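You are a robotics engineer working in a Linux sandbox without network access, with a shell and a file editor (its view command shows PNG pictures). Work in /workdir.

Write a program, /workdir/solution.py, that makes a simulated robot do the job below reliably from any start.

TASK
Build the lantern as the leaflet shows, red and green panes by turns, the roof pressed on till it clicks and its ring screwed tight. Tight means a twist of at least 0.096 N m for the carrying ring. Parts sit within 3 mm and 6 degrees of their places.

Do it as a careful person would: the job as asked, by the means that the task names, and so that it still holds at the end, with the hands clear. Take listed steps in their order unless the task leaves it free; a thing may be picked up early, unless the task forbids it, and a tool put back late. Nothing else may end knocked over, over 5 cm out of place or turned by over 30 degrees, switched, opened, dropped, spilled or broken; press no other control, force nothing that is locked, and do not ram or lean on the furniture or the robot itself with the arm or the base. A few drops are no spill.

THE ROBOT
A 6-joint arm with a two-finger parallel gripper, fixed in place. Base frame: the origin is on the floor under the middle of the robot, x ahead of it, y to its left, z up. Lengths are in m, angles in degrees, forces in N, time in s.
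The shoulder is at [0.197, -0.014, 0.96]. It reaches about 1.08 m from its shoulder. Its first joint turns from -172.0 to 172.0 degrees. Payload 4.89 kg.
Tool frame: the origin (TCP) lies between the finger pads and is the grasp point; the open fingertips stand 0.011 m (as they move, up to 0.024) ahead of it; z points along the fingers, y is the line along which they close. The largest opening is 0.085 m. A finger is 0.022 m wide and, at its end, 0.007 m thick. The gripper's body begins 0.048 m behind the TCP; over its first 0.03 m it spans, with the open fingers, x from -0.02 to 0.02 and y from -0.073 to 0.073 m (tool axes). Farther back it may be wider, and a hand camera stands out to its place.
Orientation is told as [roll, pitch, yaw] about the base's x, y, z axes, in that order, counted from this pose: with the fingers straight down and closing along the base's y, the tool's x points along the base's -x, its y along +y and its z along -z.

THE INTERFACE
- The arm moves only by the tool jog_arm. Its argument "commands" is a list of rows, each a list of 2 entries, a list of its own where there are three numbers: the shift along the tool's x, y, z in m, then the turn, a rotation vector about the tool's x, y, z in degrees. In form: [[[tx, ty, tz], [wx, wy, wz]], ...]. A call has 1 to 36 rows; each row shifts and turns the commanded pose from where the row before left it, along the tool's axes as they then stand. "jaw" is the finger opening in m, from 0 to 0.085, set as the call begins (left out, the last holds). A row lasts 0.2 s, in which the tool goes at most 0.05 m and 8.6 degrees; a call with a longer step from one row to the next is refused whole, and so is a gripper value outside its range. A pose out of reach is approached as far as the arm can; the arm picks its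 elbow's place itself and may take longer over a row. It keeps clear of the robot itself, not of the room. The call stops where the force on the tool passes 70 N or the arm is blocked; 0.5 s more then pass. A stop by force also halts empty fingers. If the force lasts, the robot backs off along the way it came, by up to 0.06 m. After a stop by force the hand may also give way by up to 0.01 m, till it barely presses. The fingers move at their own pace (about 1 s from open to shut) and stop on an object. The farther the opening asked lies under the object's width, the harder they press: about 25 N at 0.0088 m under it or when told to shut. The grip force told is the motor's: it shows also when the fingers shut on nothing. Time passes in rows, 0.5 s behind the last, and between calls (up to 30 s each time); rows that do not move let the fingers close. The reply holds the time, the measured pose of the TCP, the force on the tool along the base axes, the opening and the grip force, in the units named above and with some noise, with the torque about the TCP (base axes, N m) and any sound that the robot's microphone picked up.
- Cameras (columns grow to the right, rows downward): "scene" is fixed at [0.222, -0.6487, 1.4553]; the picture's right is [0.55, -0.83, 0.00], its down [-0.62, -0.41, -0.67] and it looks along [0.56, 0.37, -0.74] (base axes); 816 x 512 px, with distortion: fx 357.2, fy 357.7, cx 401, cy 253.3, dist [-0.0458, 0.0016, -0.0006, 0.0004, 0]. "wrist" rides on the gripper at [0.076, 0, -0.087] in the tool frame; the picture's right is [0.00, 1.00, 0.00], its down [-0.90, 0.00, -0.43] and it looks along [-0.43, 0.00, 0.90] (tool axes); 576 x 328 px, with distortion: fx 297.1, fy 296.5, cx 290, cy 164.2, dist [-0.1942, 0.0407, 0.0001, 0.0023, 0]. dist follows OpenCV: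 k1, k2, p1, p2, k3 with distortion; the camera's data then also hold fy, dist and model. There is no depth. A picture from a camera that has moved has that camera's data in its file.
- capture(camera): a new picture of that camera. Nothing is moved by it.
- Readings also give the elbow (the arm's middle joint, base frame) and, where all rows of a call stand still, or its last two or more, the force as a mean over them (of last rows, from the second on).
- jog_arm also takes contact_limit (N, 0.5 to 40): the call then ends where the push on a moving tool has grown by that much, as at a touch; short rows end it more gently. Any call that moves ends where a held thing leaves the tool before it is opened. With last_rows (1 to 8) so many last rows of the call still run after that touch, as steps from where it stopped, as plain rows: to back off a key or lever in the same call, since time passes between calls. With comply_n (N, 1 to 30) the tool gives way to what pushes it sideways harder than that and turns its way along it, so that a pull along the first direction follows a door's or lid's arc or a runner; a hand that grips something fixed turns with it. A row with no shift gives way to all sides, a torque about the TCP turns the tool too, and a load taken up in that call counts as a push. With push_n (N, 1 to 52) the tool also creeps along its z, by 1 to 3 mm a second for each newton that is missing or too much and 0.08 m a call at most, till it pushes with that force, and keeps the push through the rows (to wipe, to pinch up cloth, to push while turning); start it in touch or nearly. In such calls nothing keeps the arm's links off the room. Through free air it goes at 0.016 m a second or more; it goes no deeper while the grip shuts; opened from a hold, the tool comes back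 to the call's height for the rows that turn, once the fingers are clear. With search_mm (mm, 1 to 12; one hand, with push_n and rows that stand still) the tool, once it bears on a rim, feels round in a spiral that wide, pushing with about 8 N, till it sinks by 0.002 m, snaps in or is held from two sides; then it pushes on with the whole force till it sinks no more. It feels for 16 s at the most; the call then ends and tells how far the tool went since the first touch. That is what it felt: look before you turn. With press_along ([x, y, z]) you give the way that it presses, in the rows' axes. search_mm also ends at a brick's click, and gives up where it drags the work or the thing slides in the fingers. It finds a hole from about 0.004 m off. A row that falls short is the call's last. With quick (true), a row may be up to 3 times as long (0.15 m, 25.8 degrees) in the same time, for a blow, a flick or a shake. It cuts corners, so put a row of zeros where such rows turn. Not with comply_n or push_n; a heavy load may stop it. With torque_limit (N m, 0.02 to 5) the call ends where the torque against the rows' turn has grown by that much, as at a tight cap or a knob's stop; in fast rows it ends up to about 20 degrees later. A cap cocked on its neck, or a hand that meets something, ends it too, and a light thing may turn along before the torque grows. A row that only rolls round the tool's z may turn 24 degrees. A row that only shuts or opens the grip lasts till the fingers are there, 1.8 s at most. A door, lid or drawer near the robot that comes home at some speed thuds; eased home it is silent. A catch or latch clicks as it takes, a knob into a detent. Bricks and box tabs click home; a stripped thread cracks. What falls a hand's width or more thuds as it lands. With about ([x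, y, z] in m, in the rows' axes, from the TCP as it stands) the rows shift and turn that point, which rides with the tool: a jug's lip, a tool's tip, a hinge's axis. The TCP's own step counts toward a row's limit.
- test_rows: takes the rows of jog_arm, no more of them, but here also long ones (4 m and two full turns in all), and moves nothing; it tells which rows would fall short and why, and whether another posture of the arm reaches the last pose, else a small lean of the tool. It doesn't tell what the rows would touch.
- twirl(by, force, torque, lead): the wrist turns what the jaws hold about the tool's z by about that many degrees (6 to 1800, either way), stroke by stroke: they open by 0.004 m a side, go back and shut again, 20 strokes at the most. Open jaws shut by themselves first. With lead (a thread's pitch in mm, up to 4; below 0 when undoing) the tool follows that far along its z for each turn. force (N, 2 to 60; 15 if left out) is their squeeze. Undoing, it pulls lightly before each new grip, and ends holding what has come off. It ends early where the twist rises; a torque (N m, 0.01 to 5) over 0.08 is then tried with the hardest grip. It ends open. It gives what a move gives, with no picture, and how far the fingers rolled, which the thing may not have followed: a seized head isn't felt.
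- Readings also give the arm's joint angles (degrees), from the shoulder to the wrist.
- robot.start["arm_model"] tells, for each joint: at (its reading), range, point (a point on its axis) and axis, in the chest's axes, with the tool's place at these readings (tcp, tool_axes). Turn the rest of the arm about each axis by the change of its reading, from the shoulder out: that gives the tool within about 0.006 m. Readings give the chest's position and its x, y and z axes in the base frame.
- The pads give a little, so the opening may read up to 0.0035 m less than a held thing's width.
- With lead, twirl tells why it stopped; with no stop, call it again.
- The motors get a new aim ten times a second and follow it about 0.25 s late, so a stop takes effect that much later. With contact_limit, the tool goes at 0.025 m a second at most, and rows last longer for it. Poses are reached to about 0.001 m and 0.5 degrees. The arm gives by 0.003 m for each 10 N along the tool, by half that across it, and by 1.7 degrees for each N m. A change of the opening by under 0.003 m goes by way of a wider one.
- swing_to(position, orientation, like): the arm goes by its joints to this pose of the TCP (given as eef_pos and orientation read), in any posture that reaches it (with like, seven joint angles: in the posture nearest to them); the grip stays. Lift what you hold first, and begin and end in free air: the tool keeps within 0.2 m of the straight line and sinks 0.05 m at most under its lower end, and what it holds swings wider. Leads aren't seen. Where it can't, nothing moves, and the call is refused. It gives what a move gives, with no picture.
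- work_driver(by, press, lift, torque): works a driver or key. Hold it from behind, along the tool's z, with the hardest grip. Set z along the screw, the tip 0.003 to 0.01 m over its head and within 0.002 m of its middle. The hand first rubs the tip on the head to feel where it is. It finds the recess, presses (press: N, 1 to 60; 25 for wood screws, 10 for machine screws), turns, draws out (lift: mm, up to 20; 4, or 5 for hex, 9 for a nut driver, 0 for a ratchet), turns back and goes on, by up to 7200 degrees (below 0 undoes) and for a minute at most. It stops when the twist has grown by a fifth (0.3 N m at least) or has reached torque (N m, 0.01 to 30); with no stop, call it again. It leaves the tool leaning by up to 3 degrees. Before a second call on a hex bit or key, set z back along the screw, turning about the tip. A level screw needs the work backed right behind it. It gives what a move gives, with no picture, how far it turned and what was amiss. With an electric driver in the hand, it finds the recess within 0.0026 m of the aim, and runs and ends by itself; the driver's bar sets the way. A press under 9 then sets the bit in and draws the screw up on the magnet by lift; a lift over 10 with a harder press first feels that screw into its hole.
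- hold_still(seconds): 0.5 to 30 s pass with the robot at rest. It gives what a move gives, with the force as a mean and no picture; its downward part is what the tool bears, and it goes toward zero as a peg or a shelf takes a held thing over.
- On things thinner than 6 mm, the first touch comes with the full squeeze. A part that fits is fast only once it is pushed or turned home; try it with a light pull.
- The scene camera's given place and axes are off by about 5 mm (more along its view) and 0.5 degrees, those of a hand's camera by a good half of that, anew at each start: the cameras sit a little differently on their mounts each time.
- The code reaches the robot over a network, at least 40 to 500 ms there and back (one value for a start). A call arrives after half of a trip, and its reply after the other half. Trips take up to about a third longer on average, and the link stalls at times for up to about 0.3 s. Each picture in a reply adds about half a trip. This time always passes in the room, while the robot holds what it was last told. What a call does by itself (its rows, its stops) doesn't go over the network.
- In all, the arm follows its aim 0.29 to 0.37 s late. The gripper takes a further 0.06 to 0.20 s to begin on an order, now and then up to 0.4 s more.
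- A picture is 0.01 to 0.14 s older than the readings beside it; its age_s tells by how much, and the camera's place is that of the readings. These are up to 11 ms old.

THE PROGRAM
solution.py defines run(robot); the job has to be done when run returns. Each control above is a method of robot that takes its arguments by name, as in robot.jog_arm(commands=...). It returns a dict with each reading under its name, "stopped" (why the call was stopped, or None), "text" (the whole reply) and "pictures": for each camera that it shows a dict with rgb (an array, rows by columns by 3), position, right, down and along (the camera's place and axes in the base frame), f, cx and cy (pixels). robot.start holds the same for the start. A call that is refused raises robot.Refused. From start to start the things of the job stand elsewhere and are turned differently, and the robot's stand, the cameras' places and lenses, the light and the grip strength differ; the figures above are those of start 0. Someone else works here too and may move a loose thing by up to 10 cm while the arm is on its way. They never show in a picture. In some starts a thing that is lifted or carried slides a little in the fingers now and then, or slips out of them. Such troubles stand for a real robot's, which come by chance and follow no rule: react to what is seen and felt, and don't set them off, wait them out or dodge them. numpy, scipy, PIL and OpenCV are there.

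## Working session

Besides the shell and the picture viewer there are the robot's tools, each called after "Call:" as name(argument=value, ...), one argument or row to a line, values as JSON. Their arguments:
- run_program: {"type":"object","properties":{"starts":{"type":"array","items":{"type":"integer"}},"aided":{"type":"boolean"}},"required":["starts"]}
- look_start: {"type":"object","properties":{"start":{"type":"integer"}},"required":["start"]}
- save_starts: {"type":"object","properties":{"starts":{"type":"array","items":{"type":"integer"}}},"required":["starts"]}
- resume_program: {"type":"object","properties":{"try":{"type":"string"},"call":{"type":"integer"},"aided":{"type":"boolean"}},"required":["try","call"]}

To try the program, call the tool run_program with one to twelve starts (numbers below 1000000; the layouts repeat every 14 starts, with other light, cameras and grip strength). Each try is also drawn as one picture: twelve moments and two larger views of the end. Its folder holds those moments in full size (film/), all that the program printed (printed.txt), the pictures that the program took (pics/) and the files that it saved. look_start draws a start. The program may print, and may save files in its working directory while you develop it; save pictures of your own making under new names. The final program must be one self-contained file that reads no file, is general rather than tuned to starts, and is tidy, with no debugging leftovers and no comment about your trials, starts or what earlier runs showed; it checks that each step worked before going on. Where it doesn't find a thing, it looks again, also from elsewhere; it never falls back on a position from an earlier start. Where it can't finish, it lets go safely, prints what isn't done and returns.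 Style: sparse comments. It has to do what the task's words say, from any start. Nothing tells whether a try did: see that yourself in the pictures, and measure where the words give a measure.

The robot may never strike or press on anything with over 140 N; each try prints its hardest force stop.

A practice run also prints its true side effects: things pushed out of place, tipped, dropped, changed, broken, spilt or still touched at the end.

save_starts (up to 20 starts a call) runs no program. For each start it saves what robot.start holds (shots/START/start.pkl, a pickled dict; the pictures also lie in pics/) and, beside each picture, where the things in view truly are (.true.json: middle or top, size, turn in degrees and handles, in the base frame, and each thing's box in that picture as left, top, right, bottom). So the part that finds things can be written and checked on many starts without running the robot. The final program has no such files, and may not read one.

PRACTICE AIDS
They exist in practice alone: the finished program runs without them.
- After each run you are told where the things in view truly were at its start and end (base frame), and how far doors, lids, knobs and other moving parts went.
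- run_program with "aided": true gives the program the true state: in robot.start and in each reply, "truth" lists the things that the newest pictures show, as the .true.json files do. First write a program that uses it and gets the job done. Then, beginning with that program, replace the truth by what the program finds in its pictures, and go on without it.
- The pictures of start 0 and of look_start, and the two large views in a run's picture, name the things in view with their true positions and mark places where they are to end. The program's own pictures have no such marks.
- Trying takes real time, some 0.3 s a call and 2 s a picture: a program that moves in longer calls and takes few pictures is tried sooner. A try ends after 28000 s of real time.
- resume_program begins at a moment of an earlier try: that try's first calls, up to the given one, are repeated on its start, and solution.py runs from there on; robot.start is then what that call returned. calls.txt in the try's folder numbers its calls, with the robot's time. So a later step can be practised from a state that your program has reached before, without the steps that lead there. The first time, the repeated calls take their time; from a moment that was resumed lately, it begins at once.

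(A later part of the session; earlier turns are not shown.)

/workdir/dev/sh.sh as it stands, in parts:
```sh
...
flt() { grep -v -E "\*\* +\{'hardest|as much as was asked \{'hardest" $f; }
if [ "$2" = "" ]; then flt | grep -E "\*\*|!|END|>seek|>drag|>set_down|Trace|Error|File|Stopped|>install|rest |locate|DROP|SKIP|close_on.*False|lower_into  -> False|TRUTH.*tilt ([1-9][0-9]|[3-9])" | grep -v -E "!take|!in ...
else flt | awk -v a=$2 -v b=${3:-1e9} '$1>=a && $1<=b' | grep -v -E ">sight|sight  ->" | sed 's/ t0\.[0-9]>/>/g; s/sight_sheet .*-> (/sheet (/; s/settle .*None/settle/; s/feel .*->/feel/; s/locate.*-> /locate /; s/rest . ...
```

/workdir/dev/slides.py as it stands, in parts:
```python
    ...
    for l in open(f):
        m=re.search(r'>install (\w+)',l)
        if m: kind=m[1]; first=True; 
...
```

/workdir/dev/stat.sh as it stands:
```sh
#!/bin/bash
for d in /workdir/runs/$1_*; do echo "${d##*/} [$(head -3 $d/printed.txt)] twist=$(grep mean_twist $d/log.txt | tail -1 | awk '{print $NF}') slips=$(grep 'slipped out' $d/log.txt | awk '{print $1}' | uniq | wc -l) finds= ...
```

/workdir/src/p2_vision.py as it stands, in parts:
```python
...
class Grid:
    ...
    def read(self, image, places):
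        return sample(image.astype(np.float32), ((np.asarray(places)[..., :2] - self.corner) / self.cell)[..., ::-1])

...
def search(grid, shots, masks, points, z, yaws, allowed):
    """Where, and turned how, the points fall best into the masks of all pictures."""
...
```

```bash
cd /workdir && cat src/p2_vision.py
```

```text
# The layer in which each kind of thing shows: where it stands as it was laid out, and however it lies.
COLOURS = {"tea": "white", "rack": "pale", "band": "grey", "red": "red", "green": "green",
           **dict.fromkeys(("base", "roof", "cup", "ring"), "brass")}
FALLEN_COLOURS = {"tea": "metal", "band": "tin", "red": "red glass", "green": "green glass",
                  **dict.fromkeys(("base", "roof", "cup", "ring"), "shiny")}
EDGE_LAYERS = {"brass": "yellow", "white": "blue", "pale": "pale"}


class Shot:
    """A picture from the hand camera, with its colours measured against the table's wood."""

    def __init__(self, picture, tool, opening, eye):
        self.eye, self.tool = eye, tool
        self.rgb = picture["rgb"].astype(np.float32)
        self.told = pose(np.array(picture["position"]) * 1000)
        axes = np.array([picture["right"], picture["down"], picture["along"]]).T
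        self.told[:3, :3] = Rotation.from_matrix(axes).as_matrix()
        self.focal = np.array([picture["f"], picture["fy"]])
        self.centre = np.array([picture["cx"], picture["cy"]])
        self.dist = np.array(picture["dist"], float)
        self.seen = 1 - self.silhouette(placed(tool, finger_shape(opening)), 4)
        self.layers = None

    @property
    def camera(self):
        return self.told @ self.eye.mount

    def flat(self, points):
        local = apply(inverse(self.camera), points)
        return local[..., :2] / np.maximum(local[..., 2:], 5.0)

    def bend(self, flat):
        x, y = flat[..., 0], flat[..., 1]
        k1, k2, p1, p2 = self.dist[:4]
        r = np.minimum(x * x + y * y, 2.5)
        gain = 1 + r * (k1 + r * k2)
        bent = np.stack([x * gain + 2 * p1 * x * y + p2 * (r + 2 * x * x),
                         y * gain + p1 * (r + 2 * y * y) + 2 * p2 * x * y], -1)
        return bent * self.focal + self.centre

    def pixel(self, points):
        return self.bend(self.flat(points))

    def silhouette(self, parts, grow=0):
        mask = np.zeros(self.rgb.shape[:2], np.uint8)
        for part in parts:
            hull = cv2.convexHull(np.clip(self.flat(part), -3, 3).astype(np.float32))[:, 0]
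            steps = np.linspace(0, 1, 6, endpoint=False)[:, None]
            rim = (hull[:, None] * (1 - steps) + np.roll(hull, -1, 0)[:, None] * steps).reshape(-1, 2)
            cv2.fillPoly(mask, [np.round(self.bend(rim)).astype(np.int32)], 1)
        return cv2.dilate(mask, disc(grow)).astype(np.float32)

    def __getitem__(self, name):
        if self.layers is None:
            self.layers = colour_layers(self.rgb / self.eye.wood)
        return self.layers[name]


def disc(radius):
    return cv2.getStructuringElement(cv2.MORPH_ELLIPSE, (2 * radius + 1, 2 * radius + 1))


def ramp(value, low, high):
    return np.clip((value - low) / (high - low), 0, 1).astype(np.float32)


def wood_colour(shots):
    pixels = np.vstack([shot.rgb[::4, ::4].reshape(-1, 3) for shot in shots])
    red, green, blue = pixels.T
    brown = (red > 1.15 * green) & (red < 1.7 * green) & (green > 1.08 * blue) & (green < 1.6 * blue)
    wood = pixels[brown & (green > 45)]
    return np.median(wood / wood[:, 1:2], axis=0) * np.median(wood[:, 1])


def filled(mask):
    """The mask with its holes closed."""
    rims = cv2.findContours(mask.astype(np.uint8), cv2.RETR_EXTERNAL, cv2.CHAIN_APPROX_SIMPLE)[0]
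    return cv2.drawContours(np.zeros(mask.shape, np.uint8), rims, -1, 1, -1)


def colour_layers(relative):
    red, green, blue = (relative[..., i].astype(np.float32) for i in range(3))
    light = 0.3 * red + 0.7 * green
    yellow = light - blue
    tint, warm = yellow / (light + 0.1), (red - green) / (light + 0.1)
    hue = cv2.GaussianBlur((green - 0.583 * red - 0.417 * blue) / (light + 0.1), (0, 0), 0.8)
    brass = ramp(tint, 0.2, 0.34) * ramp(warm, -0.5, -0.35) * ramp(hue, -0.02, 0.04)
    near_brass = filled(cv2.morphologyEx((brass > 0.5).astype(np.uint8), cv2.MORPH_CLOSE, disc(5)))
    reddish, greenish = ramp(hue, -0.05, -0.1), ramp(hue, 0.09, 0.13) * ramp(warm, -0.25, -0.35)
    grey, white = ramp((blue - red) / (light + 0.1), 0.12, 0.3), ramp(blue, 1.9, 2.3) * ramp(tint, -0.1, -0.2)
    # A band's face may mirror the wood; then only its holes tell it from the grain.
    corners = cv2.cornerMinEigenVal(cv2.GaussianBlur(np.log(light + 0.3), (0, 0), 0.7), 7, ksize=3)
    pierced = ramp(np.sqrt(abs(corners) / np.percentile(corners, 35)), 3, 5)
    return {"light": light, "yellow": yellow, "tint": tint, "blue": blue, "grey": grey, "white": white,
            "tones": np.log(relative + 0.15).astype(np.float32),
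            "brass": np.maximum(brass, near_brass * ramp(light, 1.7, 2.0)),
            "red": ramp(warm, 0.25, 0.45) * ramp(hue, -0.04, -0.1),
            "green": ramp(warm, -0.5, -0.7),
            "glass": np.maximum(reddish, greenish),
            "glint": ramp(cv2.morphologyEx(light, cv2.MORPH_TOPHAT, disc(5)), 0.25, 0.5),
            "red glass": np.maximum(reddish, white),
            "green glass": np.maximum(greenish, white),
            "metal": grey * (1 - greenish),
            "tin": cv2.morphologyEx(np.maximum(grey * (1 - greenish), pierced), cv2.MORPH_CLOSE, disc(4)),
            "pale": ramp(hue, 0.025, 0.045) * ramp(hue, 0.14, 0.11) * ramp(tint, -0.15, -0.05),
            "wood": ramp(abs(hue), 0.035, 0.02) * ramp(abs(tint), 0.2, 0.14) * ramp(light, 0.35, 0.5)}


class Eye:
    """What all pictures share: the error of the camera's mount and the wood's colour."""

    def __init__(self):
        self.mount, self.wood = np.eye(4), None


def sample(image, pixels):
    table = pixels.reshape(len(pixels) if pixels.ndim > 1 else 1, -1, 2).astype(np.float32)
    values = cv2.remap(image, table, None, cv2.INTER_LINEAR)
    return values.reshape(pixels.shape[:-1] + image.shape[2:])


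class Grid:
    """A level square seen from above; index [i, j] runs along x and y."""

    def __init__(self, centre, half, cell):
        self.cell, self.count = cell, 8 * int(np.ceil(half / cell / 4))
        self.corner = np.array(centre[:2], float) - cell * (self.count - 1) / 2

    def place(self, index):
        return self.corner + np.asarray(index) * self.cell

    def places(self):
        return self.place(np.moveaxis(np.indices((self.count, self.count)), 0, -1))

    def read(self, image, places):
        return sample(image.astype(np.float32), ((np.asarray(places)[..., :2] - self.corner) / self.cell)[..., ::-1])

    def warp(self, shot, image, z):
        nodes = self.place(np.moveaxis(np.indices((self.count // 8,) * 2), 0, -1) * 8 + 3.5)
        pixels = shot.pixel(np.dstack([nodes, np.full(nodes.shape[:2], z)]))
        return sample(image, cv2.resize(pixels.astype(np.float32), None, fx=8, fy=8))

    def views(self, shots, masks, z):
        """Each mask, and where it is valid, laid onto the plane z."""
        laid = np.array([self.warp(s, np.dstack([m * s.seen, s.seen]), z) for s, m in zip(shots, masks)])
        return laid[..., 0], laid[..., 1]

    def share(self, shots, masks, z):
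        """The share of the pictures in which each cell falls into the mask."""
        hits, seen = self.views(shots, masks, z)
        return (hits.sum(0) + 0.05) / (seen.sum(0) + 0.15)


def table_height(grid, shots):
    """The height at which the wood's grain agrees between the pictures."""
    grains = [(cv2.GaussianBlur(s["light"], (0, 0), 2) - cv2.GaussianBlur(s["light"], (0, 0), 8))
              * cv2.erode(s["wood"], disc(6)) for s in shots]

    def agreement(z):
        laid = grid.views(shots, grains, z)[0]
        return (laid.sum(0) ** 2).sum() / (laid ** 2).sum()

    rough = max(np.arange(600.0, 901.0, 15.0), key=agreement)
    return max(rough + np.arange(-9.0, 10.0, 3.0), key=agreement)


def probes(parts, count=260):
    """Points spread through a shape."""
    random = np.random.default_rng(0)
    sizes = np.array([length(np.ptp(part, axis=0)) for part in parts])
    points = []
    for part, size in zip(parts, sizes):
        corners = part[random.integers(len(part), size=(int(np.ceil(count * size / sizes.sum())), 3))]
        mixed = (corners * random.dirichlet([0.6] * 3, len(corners))[..., None]).sum(1)
        points.append(0.9 * mixed + 0.1 * part.mean(0))
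    return np.vstack(points)


def search(grid, shots, masks, points, z, yaws, allowed):
    """Where, and turned how, the points fall best into the masks of all pictures."""
    level = np.round(points[:, 2] / 5).astype(int)
    pad = int(length(points[:, :2]).max() / grid.cell) + 2
    planes = {k: np.pad(grid.share(shots, masks, z + 5 * k), pad) for k in set(level)}
    best = (-1.0, None)
    for yaw in yaws:
        shifts = np.round(apply(standing((0, 0, 0), yaw), points)[:, :2] / grid.cell).astype(int) + pad
        score = sum(planes[k][i:i + grid.count, j:j + grid.count] for k, (i, j) in zip(level, shifts))
        score = cv2.GaussianBlur(score / len(points), (0, 0), 0.8) * allowed
        index = np.unravel_index(score.argmax(), score.shape)
        if score[index] > best[0]:
            best = (float(score[index]), standing([*grid.place(index), z], yaw))
    return best


def tumble_search(grid, z, shots, colour, points, allowed, tilting, random):
    """The pose above the table, turned any way and perhaps tilted, in which the points fall best into the colour."""
    images = [cv2.GaussianBlur(np.dstack([shot[colour] * shot.seen, shot.seen]), (0, 0), 0.8) for shot in shots]
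    floor = z + (0 if tilting else points[:, 2].min())
    middle, points = points.mean(0), random.permutation(points - points.mean(0))

    def share(tally):
        return (tally[..., 0] + 0.15) / (tally[..., 1] + 0.6)

    def score(places, turns, count):
        cloud = places[:, None] + points[:count] @ turns.transpose(0, 2, 1)
        tally = sum(sample(image, shot.pixel(cloud)) for shot, image in zip(shots, images))
        return share(tally).mean(1) - 0.05 * np.maximum(floor - cloud[..., 2].min(1), 0)

    levels = floor + np.arange(1, 130, grid.cell)
    volume = np.array([share(sum(grid.warp(shot, image, level) for shot, image in zip(shots, images))) * allowed
                       for level in levels])
    chance = np.maximum(volume.ravel() - 0.6, 0).astype(float) ** 2 + 1e-12
    k, i, j = np.unravel_index(random.choice(volume.size, 12000, p=chance / chance.sum()), volume.shape)
    places, freedom = np.c_[grid.place(np.c_[i, j]), levels[k]], np.array([1, tilting, tilting])
    angles = random.random((len(places), 3)) * 360 * freedom
    steps = np.geomspace(8, 0.15, 26)
    for step, keep in zip(steps, np.geomspace(150, 10, len(steps)).astype(int)):
        turns = Rotation.from_euler("ZXZ", angles, degrees=True)
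        scores = score(places, turns.as_matrix(), 50 if step > 3 else len(points))
        best = np.argsort(-scores)[:keep]
        found = pose(places[best[0]], turns[int(best[0])].as_rotvec(degrees=True))
        noise = random.normal(size=(6, keep, 6)) * step * random.random((6, keep, 1))
        noise[0] = 0
        places = (places[best] + noise[..., :3]).reshape(-1, 3)
        angles = (angles[best] + 2.5 * noise[..., 3:] * freedom).reshape(-1, 3)
    return float(scores.max()), found @ pose(-middle)


def outline(shot, parts, blockers=(), gap=3.0):
    """Points on the visible rim of the parts, with the rim's outward direction in the picture."""
    hulls, rim = [], []
    for number, part in enumerate(list(parts) + list(blockers)):
        flat = shot.flat(part) * 300
        order = cv2.convexHull(flat.astype(np.float32), returnPoints=False)[:, 0]
        corner = flat[order]
        side = np.roll(corner, -1, 0) - corner
        size = length(side) + 1e-9
        normal = np.c_[side[:, 1], -side[:, 0]] / size[:, None]
        hulls.append((normal, (normal * corner).sum(1) + (2 if number >= len(parts) else 0)))
        if number < len(parts) and size.sum() < 5000:
            run = np.r_[0, np.cumsum(size)]
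            along = np.arange(gap / 2, run[-1], gap)
            k = np.searchsorted(run, along) - 1
            u = ((along - run[k]) / size[k])[:, None]
            rim.append(np.c_[part[order[k]] * (1 - u) + part[np.roll(order, -1)[k]] * u, normal[k]])
    rim = np.vstack(rim + [np.zeros((0, 5))])
    flat = shot.flat(rim[:, :3]) * 300
    keep = length(flat) < 400
    for step in (0.3, 3.0):
        for normal, offset in hulls:
            keep &= ((flat + rim[:, 3:] * step) @ normal.T - offset).max(1) > 0
    flat, rim = flat[keep] / 300, rim[keep]
    pixels = shot.bend(flat)
    tangent = shot.bend(flat + np.c_[-rim[:, 4], rim[:, 3]] * 1e-3) - pixels
    normal = np.c_[tangent[:, 1], -tangent[:, 0]] / length(tangent)[:, None]
    keep = sample(shot.seen, pixels + 4 * normal) > 0.99 if len(rim) else []
    return rim[keep, :3], pixels[keep], normal[keep]


def find_edges(shot, pixels, normal, colour, reach):
    """For each rim point, how far outward the colour really ends (nan where that isn't seen)."""
    steps = np.arange(-reach - 3, reach + 3.01, 0.5)
    line = pixels[:, None] + normal[:, None] * steps[:, None]
    beside = np.c_[-normal[:, 1], normal[:, 0]][:, None]
    strength = shot[EDGE_LAYERS.get(colour, "tones")]
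    value = sum(sample(strength, line + beside * k) for k in (-1, 0, 1)) / 3
    drop, inside = value[:, 4:-8] - value[:, 8:-4], sample(shot[colour], line)
    if colour == "brass":
        tint = sample(shot["tint"], line)
        fits = (tint[:, 2:-10] > 0.25) & (tint[:, 11:-1] < 0.2) & (sample(shot["light"], line)[:, 11:-1] > 0.3)
    elif drop.ndim == 3:
        drop = 0.6 * length(drop)
        fits = inside[:, 2:-10] > 0.5
    else:
        fits = (inside[:, 1:-11] > 0.5) & (inside[:, 12:] < 0.5)
    fits[:, 1:-1] &= (drop[:, 1:-1] >= drop[:, 2:]) & (drop[:, 1:-1] > drop[:, :-2])
    fits[:, [0, -1]] = False
    score = np.where(fits & (drop > 0.1), np.minimum(drop, 0.3) / (1 + (steps[6:-6] / reach) ** 2), 0)
    rows, k = np.arange(len(score)), np.clip(score.argmax(1), 1, drop.shape[1] - 2)
    before, peak, after = drop[rows, k - 1], drop[rows, k], drop[rows, k + 1]
    offset = steps[6:-6][k] + 0.25 * (before - after) / np.minimum(before - 2 * peak + after, -1e-6)
    return np.where(score[rows, k] > 0, offset, np.nan)


def refine(shots, shape, frame, spread, colour="brass", reaches=(8, 5, 3, 2, 2),
           pivot=None, blockers=(), calibrate=False):
    """Fits a shape's rim to the pictures. spread: how far it may shift and turn about the pivot's axes.

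    Returns the pose and, for each picture, the share of the rim that was found where it should be.
    """
    eye, pivot = shots[0].eye, frame if pivot is None else pivot
    spread = np.r_[spread, np.array([3, 3, 3, 0.4, 0.4, 0.4]) * calibrate].astype(float)
    free, state = np.flatnonzero(spread), np.zeros(12)
    mount = eye.mount

    def moved_by(values):
        eye.mount = mount @ pose(values[6:9], values[9:])
        return pivot @ pose(values[:3], values[3:6]) @ inverse(pivot) @ frame

    for reach in reaches:
        now, marks, support = moved_by(state), [], []
        for shot in shots:
            points, pixels, normal = outline(shot, placed(now, shape), placed(now, blockers))
            offset = find_edges(shot, pixels, normal, colour, reach) if len(points) else np.zeros(0)
            good = np.isfinite(offset)
            support.append((abs(offset[good]) < 1).sum() / max(len(points), 20))
            marks.append((shot, apply(inverse(now), points[good]), normal[good],
                          (pixels[good] * normal[good]).sum(1) + offset[good]))

        def misfit(values):
            moved = moved_by(values)
            return np.concatenate([(s.pixel(apply(moved, p)) * n).sum(1) - e for s, p, n, e in marks])

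        error = misfit(state)
        slope = np.stack([(misfit(state + np.eye(12)[i] * 0.01) - error) / 0.01 for i in free], 1)
        step, stiffness = np.zeros(len(free)), spread[free] ** -2
        for _ in range(6):
            weight = 1 / (1 + ((error + slope @ step) / (0.2 * reach)) ** 2)
            step = np.linalg.solve(slope.T @ (slope * weight[:, None]) + np.diag(stiffness),
                                   -slope.T @ (weight * error) - stiffness * state[free])
        state[free] += step
    return moved_by(state), np.array(support)


def sight_sheet(shot, frame, height, colour, across=0.0, along=6.0, down=0.0):
    """Finds a sheet that is seen edge-on, within so much of the pose. Returns its pose and how plain it is."""
    def look(image, x, y, z):
        return sample(image, shot.pixel(apply(frame, np.stack(np.broadcast_arrays(x, y, z), -1))))

    half, mask = SHEET_WIDTH / 2, shot[colour]
    span = np.linspace(3 - half, half - 3, 16)
    ys = np.arange(-across, across + 0.1, 0.25)
    strips = look(mask, span, (ys[:, None] + [-2.5, -1, 0, 1, 2.5])[..., None], height).mean(2)
    y = ys[(strips @ [-1, 1, 1, 1, -1] - 0.01 * abs(ys)).argmax()]
    near = half * np.sign(at(inverse(frame) @ shot.camera)[0])
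    x, z = np.meshgrid(np.arange(-along, along + 0.1, 0.2), np.arange(-down, down / 5 + 0.1, 0.25))
    tones = np.log(cv2.GaussianBlur(cv2.morphologyEx(shot.rgb, cv2.MORPH_OPEN, np.ones((5, 1))), (0, 0), 0.6) + 12)

    def edge(corner, outward):
        """How sharply the tone changes at a corner, after staying even up to it."""
        before, inner, outer, far = (look(tones, x + corner[0] + k * outward[0], y, z + corner[1] + k * outward[1])
                                     for k in (-2, -1, 1, -7))
        return np.sqrt(length(inner - outer)) - 0.7 * np.sqrt(np.maximum(length(before - far), 0.2))

    top = z + height
    inside = look(mask, x[..., None] + span, y, top[..., None]).mean(2)
    beyond = look(mask, x - near * 1.1, y, top)
    score = (edge((-near, height), (-near / half, 0)) + edge((near, height), (0.8 * near / half, 0))
             + 0.7 * edge((near, 0), (0, -2)) + inside - 0.7 * beyond - 0.5 * abs(x) / along - 0.005 * abs(z))
    best = np.unravel_index(score.argmax(), score.shape)
    return frame @ pose((x[best], y, z[best])), float(inside[best] - 0.5 * beyond[best])


def pane_colour(shots, frame):
    points = apply(frame, probes(SHAPES["red"], 60))
    return max(("red", "green"), key=lambda colour: sum(
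        sample(shot[colour] * shot.seen, shot.pixel(points)).sum() for shot in shots))


def paper_mask(shot):
    """The leaflet: a large white patch, with its drawings."""
    mask = np.zeros(shot.seen.shape, np.uint8)
    white = (shot["white"] * (1 - shot["brass"]) * shot.seen > 0.5).astype(np.uint8)
    for rim in cv2.findContours(white, cv2.RETR_EXTERNAL, cv2.CHAIN_APPROX_SIMPLE)[0]:
        if cv2.contourArea(cv2.convexHull(rim)) > 1500:
            cv2.fillConvexPoly(mask, cv2.convexHull(rim), 1)
    return cv2.dilate(mask, disc(3)).astype(np.float32)


def largest_patch(mask):
    count, labels, stats, _ = cv2.connectedComponentsWithStats(mask.astype(np.uint8))
    if count < 2:
        return np.zeros(mask.shape, np.uint8)
    return (labels == 1 + stats[1:, cv2.CC_STAT_AREA].argmax()).astype(np.uint8)


class Table:
    """The table's height, its top, and the strip that the leaflet takes up."""

    def __init__(self, shots):
        centre = np.mean([at(shot.tool) for shot in shots], axis=0)
        self.grid = Grid(centre, 620, 3)
        self.z = table_height(Grid(centre, 620, 5), shots)
        self.chart(shots)

    def chart(self, shots):
        wood = self.grid.views(shots, [np.maximum(s["wood"], s["pale"]) for s in shots], self.z)[0]
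        top = largest_patch(cv2.morphologyEx((wood.max(0) > 0.6).astype(np.uint8), cv2.MORPH_OPEN, disc(6)))
        cv2.fillConvexPoly(top, cv2.convexHull(cv2.findNonZero(top)), 1)
        self.leaflet = largest_patch(self.grid.share(shots, [paper_mask(s) for s in shots], self.z) > 0.4)
        self.room = cv2.distanceTransform(top & (1 - self.leaflet), cv2.DIST_L2, 5) * self.grid.cell

    def allows(self, places, margin=6):
        return self.grid.read(self.room, places) > margin

    def backdrop(self, shot):
        """The part of the picture that shows the table's top."""
        flat = np.moveaxis(np.indices(shot.seen.shape[::-1])[:, ::4, ::4], 0, -1).reshape(-1, 1, 2) + 1.5
        lens = np.array([[shot.focal[0], 0, shot.centre[0]], [0, shot.focal[1], shot.centre[1]], [0, 0, 1]])
        rays = np.c_[cv2.undistortPoints(flat, lens, shot.dist)[:, 0], np.ones(len(flat))] @ shot.camera[:3, :3].T
        rays = (rays / np.maximum(-rays[:, 2:], 0.01)).reshape(-1, shot.seen.shape[0] // 4, 3)
        eye, depth = at(shot.camera), at(shot.camera)[2] - self.z
        mask = self.allows(eye + rays * depth, 14)
        for height in np.arange(0, min(depth, LEAFLET_HEIGHT), 30):
            mask &= self.grid.read(self.leaflet, eye + rays * (depth - height)) < 0.5
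        return cv2.resize(mask.T.astype(np.float32), shot.seen.shape[::-1])

    def leaflet_fence(self):
        """Upright cylinders along the leaflet's rim: x, y, radius, top."""
        rims = cv2.findContours(self.leaflet, cv2.RETR_EXTERNAL, cv2.CHAIN_APPROX_NONE)[0]
        rim = self.grid.place(np.vstack(rims)[::6, 0, ::-1]) if rims else np.zeros((0, 2))
        return np.c_[rim, np.tile((6, self.z + LEAFLET_HEIGHT), (len(rim), 1))]


def looks(kind):
    """How a fallen part may show: its attitude (None for any), points in its colour, its shape."""
    upright, shape = np.eye(4), SHAPES[kind]
    if kind == "tea":
        wall = lathe([(19, z) for z in (1.5, 6, 11, 15.5)], 60)
        return [(upright, lathe([(18, TEA_HEIGHT), (10, TEA_HEIGHT)], 24), shape),
                (pose(UP * 19, (90, 0, 0)), wall[wall[:, 1] > 11], BULK[kind])]
    if kind not in SHEETS:
        lying = [pose(turn=(tilt, 0, 0)) for tilt in LYING_TILTS.get(kind, ())]
        lying = [raised(turn, -np.vstack(placed(turn, shape))[:, 2].min()) for turn in lying]
        return [(attitude, probes(shape, 200), shape) for attitude in [upright, *lying, None]]
    half, height = SHEET_WIDTH / 2, SHEETS[kind]
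    face = box(np.linspace(1 - half, half - 1, 14), [0], np.linspace(1, height - 1, int(height / 4) + 1))
    rim = (abs(face[:, 0]) > half - 1.5) | (abs(face[:, 2] - height / 2) > height / 2 - 1.5)
    face = np.vstack([face[rim], face[rim], face[~rim][::3]])
    flat, sideways = pose((0, 0, SHEET_THICK / 2), (90, 0, 0)), pose((0, 0, half), (0, 90, 0))
    sunk = RACK_HEIGHT - SLOT_FLOOR
    racked = (upright, face[face[:, 2] > sunk], [np.maximum(shape[0], (-half, -half, sunk))])
    return [racked] + [(attitude, face, shape) for attitude in (upright, flat, sideways, None)]


def wax_side(shots, frame):
    """A tea light's pose, the right way round: the top has the wick and, on its side, doesn't mirror the table."""
    def light(shot, place, radii):
        pixels = shot.pixel(apply(place, lathe([(r, TEA_HEIGHT) for r in radii], 24)))
        facing = place[:3, 2] @ (at(shot.camera) - at(place)) > 30
        clear = min(sample(shot.seen * (1 - shot["brass"]), pixels)) > 0.5
        return sample(shot["light"], pixels) if facing and clear else np.full(1, np.nan)

    def wick(shot):
        return 1 - light(shot, frame, np.arange(0.5, 5, 0.5)).min() / light(shot, frame, [8]).min()

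    def shine(place):
        return np.nanmax([1] + [np.median(light(shot, place, [5, 10, 15])) for shot in shots])

    flipped = frame @ pose(UP * TEA_HEIGHT, (180, 0, 0))
    if tilt_of(frame) > 45:
        return max((frame, flipped), key=shine)
    return frame if np.nanmax([0] + [wick(shot) for shot in shots]) > 0.1 else flipped


def masked(shots, colour, table, known):
    """The pictures without what the known things (kind, pose) hide, or show in that colour."""
    alike, others, racks = [], [], []
    for kind, frame in known:
        if FALLEN_COLOURS.get(kind) == colour or (kind in ("tea", "rack") and colour != "shiny"):
            alike += placed(frame, RACK_TABS if kind == "rack" else SHAPES[kind])
        if kind == "rack":
            racks += placed(frame, SHAPES[kind] + RACK_TABS)
        else:
            others += placed(frame, SHAPES[kind])
    shots, blur = [copy(shot) for shot in shots], 4 * (colour == "tin")
    for shot in shots:
        shiny = np.maximum(shot["brass"], shot["glint"] * (1 - shot.silhouette(racks + others, 3)))
        shot.layers = {**shot.layers, "shiny": shiny}
        covered = shot.silhouette(others, 1 + blur) * (1 - shot["metal" if colour == "tin" else colour])
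        hidden = np.maximum(shot.silhouette(alike, 3 + blur), covered)
        shot.seen = cv2.erode(shot.seen, disc(blur)) * table.backdrop(shot) * (1 - hidden)
    return shots


def locate(kind, shots, table, grid, known, searched=()):
    """Finds a part, however it lies, among the known things. Returns how plain it is, and its pose."""
    colour, results = FALLEN_COLOURS[kind], [(0.0, None)]
    shots, random = masked(shots, colour, table, known), np.random.default_rng(0)
    for attitude, points, shape in looks(kind):
        free, allowed = attitude is None, table.allows(grid.places())
        attitude = np.eye(4) if free else attitude
        for place in searched:
            allowed &= length(grid.places() - place[:2]) > 90
        for _ in range(6 if free else 3):
            share, frame = tumble_search(grid, table.z, shots, colour, apply(attitude, points), allowed, free, random)
            middle = apply(frame @ attitude, points.mean(0))
            frame, support = refine(shots, shape, frame @ attitude, (6, 6, 6, 15 * free, 15 * free, 15),
                                    colour, (10, 7, 5, 3, 2, 2), pose(middle))
            twin = any(length(apply(place, points.mean(0)) - middle) < 8 for other, place in known if other == kind)
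            sunk = np.vstack(placed(frame, shape))[:, 2].min() < table.z - 4
            plain = 0 if twin or sunk else share * np.sort(support)[-3:].mean() * (0.8 if free else 1)
            results.append((plain, wax_side(shots, frame) if kind == "tea" else frame))
            if share < 0.5 or plain > 0.45:
                break
            if plain < 0.15:
                allowed &= length(grid.places() - middle[:2]) > 25
    return max(results, key=lambda result: result[0])
```

```bash
cd /workdir && cat dev/sn.py; python3 dev/sn.py a 2 1.6 033_start126:35,37,38,40,44,47 ; ls v | tail -3
```

```text
# sn.py out cols scale RUN:id[,id..] ...   montage of snaps
import sys,pickle,cv2,numpy as np
out,cols,sc=sys.argv[1],int(sys.argv[2]),float(sys.argv[3]); ims=[]
for a in sys.argv[4:]:
    r,ids=a.split(':')
    for i in ids.split(','):
        d=pickle.load(open(f'/workdir/runs/{r}/snap_{int(i):03d}_x.pkl','rb')); im=cv2.resize(d['rgb'][:,:,::-1].copy(),None,fx=sc,fy=sc,interpolation=cv2.INTER_CUBIC if sc>1 else cv2.INTER_AREA)
        cv2.putText(im,f'{r[:3]}s{r[9:]}:{i}',(3,14),0,.45,(0,255,255),1); ims.append(im)
while len(ims)%cols: ims.append(ims[0]*0)
cv2.imwrite('/workdir/v/'+out,np.vstack([np.hstack(ims[i:i+cols]) for i in range(0,len(ims),cols)]))
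m4.png
m8.png
parts.pngTraceback (most recent call last):
  File "/workdir/dev/sn.py", line 10, in <module>
    cv2.imwrite('/workdir/v/'+out,np.vstack([np.hstack(ims[i:i+cols]) for i in range(0,len(ims),cols)]))
    ~~~~~~~~~~~^^^^^^^^^^^^^^^^^^^^^^^^^^^^^^^^^^^^^^^^^^^^^^^^^^^^^^^^^^^^^^^^^^^^^^^^^^^^^^^^^^^^^^^^^
cv2.error: OpenCV(4.12.0) /io/opencv/modules/imgcodecs/src/loadsave.cpp:1051: error: (-2:Unspecified error) could not find a writer for the specified extension in function 'imwrite_'
```

```bash
cd /workdir && python3 dev/sn.py a.png 2 1.6 033_start126:35,37,38,40,44,47
```

```text
(no output)
```

View /workdir/v/a.png

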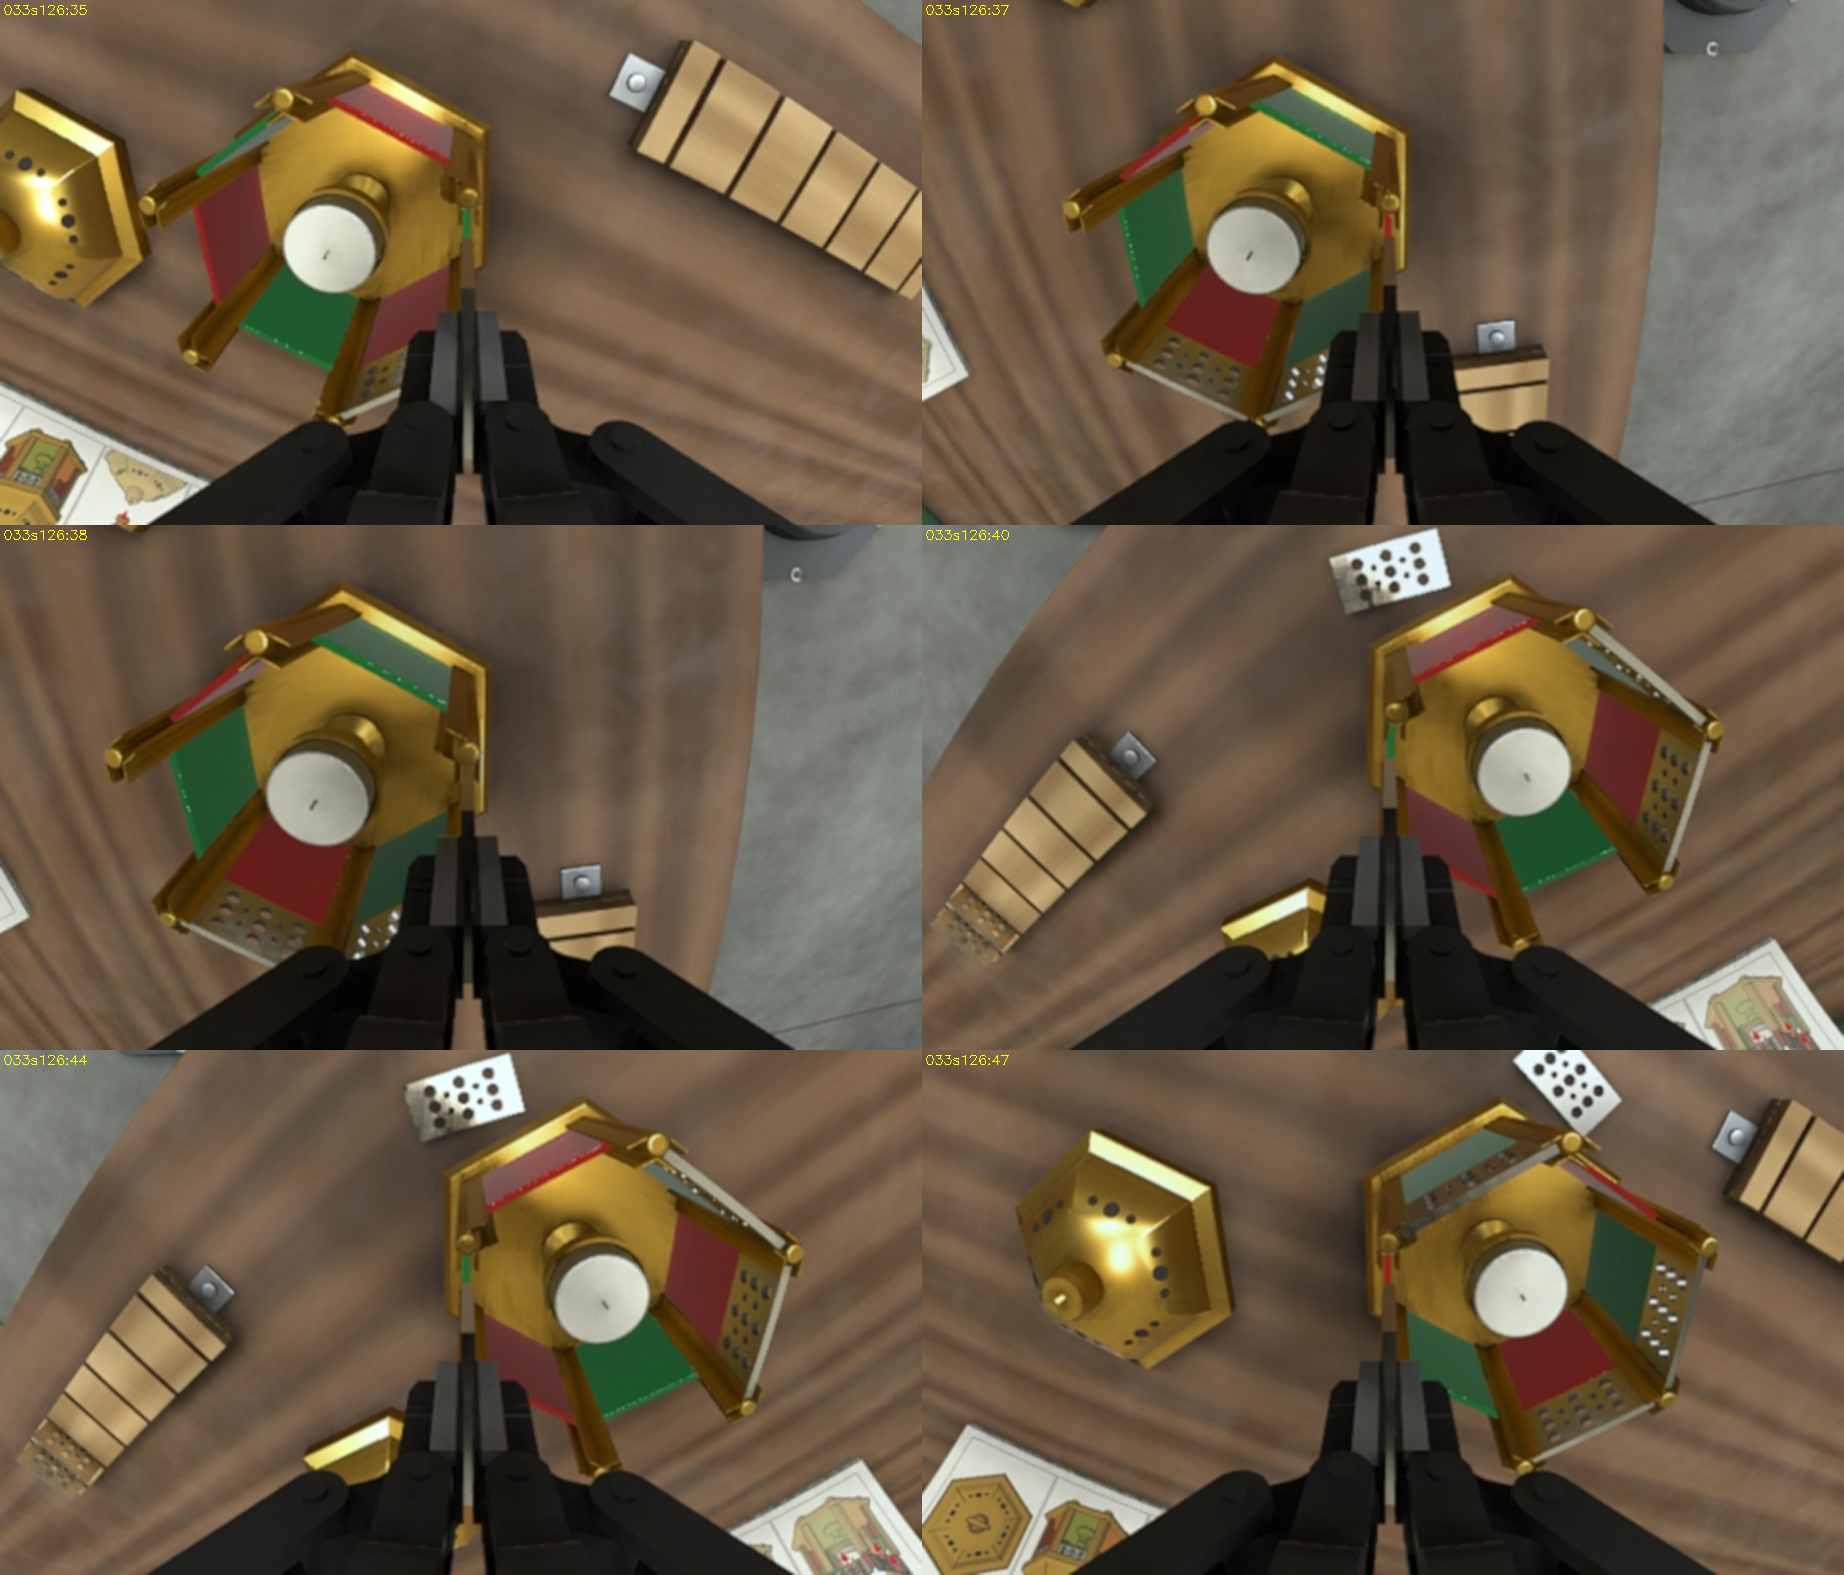

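```bash
cd /workdir && cat > dev/ins.py <<'EOF'
# ins.py PREFIX.. : every sheet insertion: where it first stopped relative to the seat, and what the search did
import sys,re,glob,numpy as np
rows=[];n=0
for p in sys.argv[1:]:
  for f in sorted(glob.glob(f'/workdir/runs/{p}*/log.txt')):
    L=open(f).read().split('\n'); kind=None
    for i,l in enumerate(L):
        m=re.search(r'>install (\w+)',l)
        if m: kind=m.group(1)
        m=re.search(r'>lower_into <([-\d.]+) ([-\d.]+) ([-\d.]+) y([-\d.]+).*>,([\d.]+)',l)
        if m and kind in('red','green','band') and float(m.group(5))>20:
            n+=1
            seat=np.array([float(m.group(k)) for k in (1,2,3)]); yaw=np.radians(float(m.group(4))); j=i+1; seg=[]
            while j<len(L) and 'lower_into' not in L[j]: seg.append(L[j]); j+=1
            end=L[j] if j<len(L) else ''
            R=np.array([[np.cos(yaw),np.sin(yaw)],[-np.sin(yaw),np.cos(yaw)]])
            s=[x for x in seg if 'first touch' in x or 'stopped in row' in x]
            ff=[re.search(r'<([-\d.]+) ([-\d.]+) ([-\d.]+) y([-\d.]+) t([\d.]+)',x) for x in seg if ' feel ' in x]
            if s or 'True' not in end:
                e=R@(np.array([float(ff[0].group(k)) for k in (1,2)])-seat[:2]) if ff else None
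                fin=re.search(r'<([-\d.]+) ([-\d.]+) ([-\d.]+) y([-\d.]+) t([\d.]+)',s[0]) if s else None
                e2=np.r_[R@(np.array([float(fin.group(k)) for k in (1,2)])-seat[:2]),float(fin.group(3))-seat[2]] if fin else None
                print(f.split('/')[-2][:3],f.split('/')[-2][9:],l.split()[0],kind,'first',np.round(e,1) if ff else None,'z%.1f'%(float(ff[0].group(3))-seat[2]) if ff else '','after',None if e2 is None else np.round(e2,1),'dt%.0f'%(float(s[0].split()[0])-float([x for x in seg if ' feel ' in x][0].split()[0])) if s and ff else '',re.sub(r".*row \d+: ",'',s[0])[:28] if s else '',end.split()[-1] if 'True' in end or 'False' in end else end[-30:])
print(n)
EOF
python3 dev/ins.py 027 030 033
```

```text
027 102 274.7 green first [-1.   0.2] z169.5 after None   False
027 102 311.4 green first [-2.6 -0.4] z169.8 after None   False
027 102 341.1 green first [-2.5  0.6] z169.8 after [ -3.1   0.3 168. ] dt18  363.5 #178    **  {'the too False
027 102 390.2 green first [0.3 0. ] z170.7 after None   False
027 102 420.5 green first [-1.6  0.8] z167.8 after [ -5.8   0.2 167. ] dt18  451.1 #214    **  {'the too False
027 102 476.2 green first [-1.8  0.2] z167.2 after None   False
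027 102 507.1 green first [-2.6  0.5] z166.8 after None   False
027 104 462.7 band first [0.4 0.2] z65.3 after [-1.6  0.1 35.4] dt7 it sank and bears again, or  True
027 104 545.9 band first [0.6 0.9] z65.3 after [ 0.2 -2.  35.2] dt14 it sank and bears again, or  True
027 107 579.3 band first [ 0.4 -1.1] z64.9 after [-0.8 -0.1 35. ] dt6 it sank and bears again, or  True
027 108 151.9 red first [0.8 0.4] z158.4 after [-0.9  0.1 78.6] dt9  172.5 #103    **  {'the too True
027 110 192.8 red first [1.6 0. ] z158.4 after [ 0.8 -0.4 78.2] dt10  208.2 #122    **  {'the too True
030 114 549.2 green first [0.6 0.2] z157.1 after [-0.9 -0.1 76.8] dt10  572.9 #296    **  {'the too True
030 116 132.7 red first [-0.6  1.3] z158.5 after [-0.3 -0.9 78.5] dt10  148.1 #84    **  {'the tool True
030 117 464.1 green first [-1.1 -0.6] z157.9 after [ 1.3  0.6 77.7] dt11  483.2 #260    **  {'the too True
030 118 311.3 red first [0.2 1.5] z157.7 after [ 0.5 -0.1 78. ] dt10  325.5 #191    **  {'the too True
030 118 382.9 green first [-1.7 -0.3] z158.0 after [-0.4 -0.4 78. ] dt10  397.4 #232    **  {'the too True
030 118 593.8 band first [0.1 1. ] z62.6 after [ 0.1 -0.7 33.4] dt6 it sank and bears again, or  True
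030 119 532.3 band first [0.4 0.6] z62.2 after [ 1.9 -2.1 33.8] dt25  566.8 #277    **  {'the too True
030 120 364.9 green first [0.8 0.4] z158.1 after [-0.8  0.4 77.9] dt10  381.3 #204    **  {'the too True
030 121 533.9 band first [0.2 0.2] z62.3 after [ 1.9 -0.9 33.7] dt18 it sank and bears again, or  True
030 121 679.3 band first [-0.7 -1.3] z63.8 after [-2.2 -0.8 34.4] dt6 it sank and bears again, or  True
030 123 416.6 band first [ 0.2 -0.2] z63.8 after [-0.3  1.1 33.8] dt9 it sank and bears again, or  True
030 123 494.5 band first [-0.6  0. ] z62.7 after [-0.7 -0.6 34.2] dt5 it sank and bears again, or  True
030 123 533.8 band first [0.3 0.5] z61.1 after [ 0.6  1.5 33.4] dt10 it sank and bears again, or  True
030 123 609.5 band first [-0.   0.1] z61.3 after [-0.  -0.6 33.5] dt5 it sank and bears again, or  True
033 124 429.8 band first [-1.1  0.7] z76.8 after [-3.5  1.9 71.1] dt8 it sank and bears again, or  False
033 125 453.7 band first [0.1 0.1] z61.6 after [ 0.1  1.3 34. ] dt11 it sank and bears again, or  True
033 126 360.5 band first [1.6 0.5] z63.3 after [ 0.8 -0.6 34.4] dt6 it sank and bears again, or  True
033 126 436.3 band first [ 1.4 -0. ] z63.5 after [ 3.1 -8.  23.9] dt17 it sank and bears again, or  True
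033 126 508.6 band first [ 0.4 -0. ] z61.0 after [-1.1  0.8 33.7] dt17 it sank and bears again, or  True
033 126 608.7 band first [0.5 0.5] z64.1 after [-1.   0.1 33.8] dt7 it sank and bears again, or  True
033 129 630.1 band first [0.3 1. ] z62.9 after [-0.8 -0.4 33.1] dt6 it sank and bears again, or  True
033 129 666.4 band first [-0.3  0.4] z62.0 after [ 0.8 -0.5 33.2] dt11 it sank and bears again, or  True
033 130 259.7 red first [ 0.9 -1.7] z158.2 after [-0.6 -0.3 78.4] dt11  278.3 #145    **  {'the too True
033 130 475.3 band first [ 1.1 -0.7] z63.3 after [-1.4 -0.5 33.2] dt7 it sank and bears again, or  True
033 132 505.1 band first [1.1 1.3] z63.6 after [-0.4  0.1 33.6] dt6 it sank and bears again, or  True
033 132 549.2 band first [0.7 2.6] z64.7 after [-0.5 -0.2 33.7] dt10 it sank and bears again, or  True
033 132 668.5 band first [ 0.5 -0.6] z63.1 after [ 0.2  0.1 34.2] dt5 it sank and bears again, or  True
432
```

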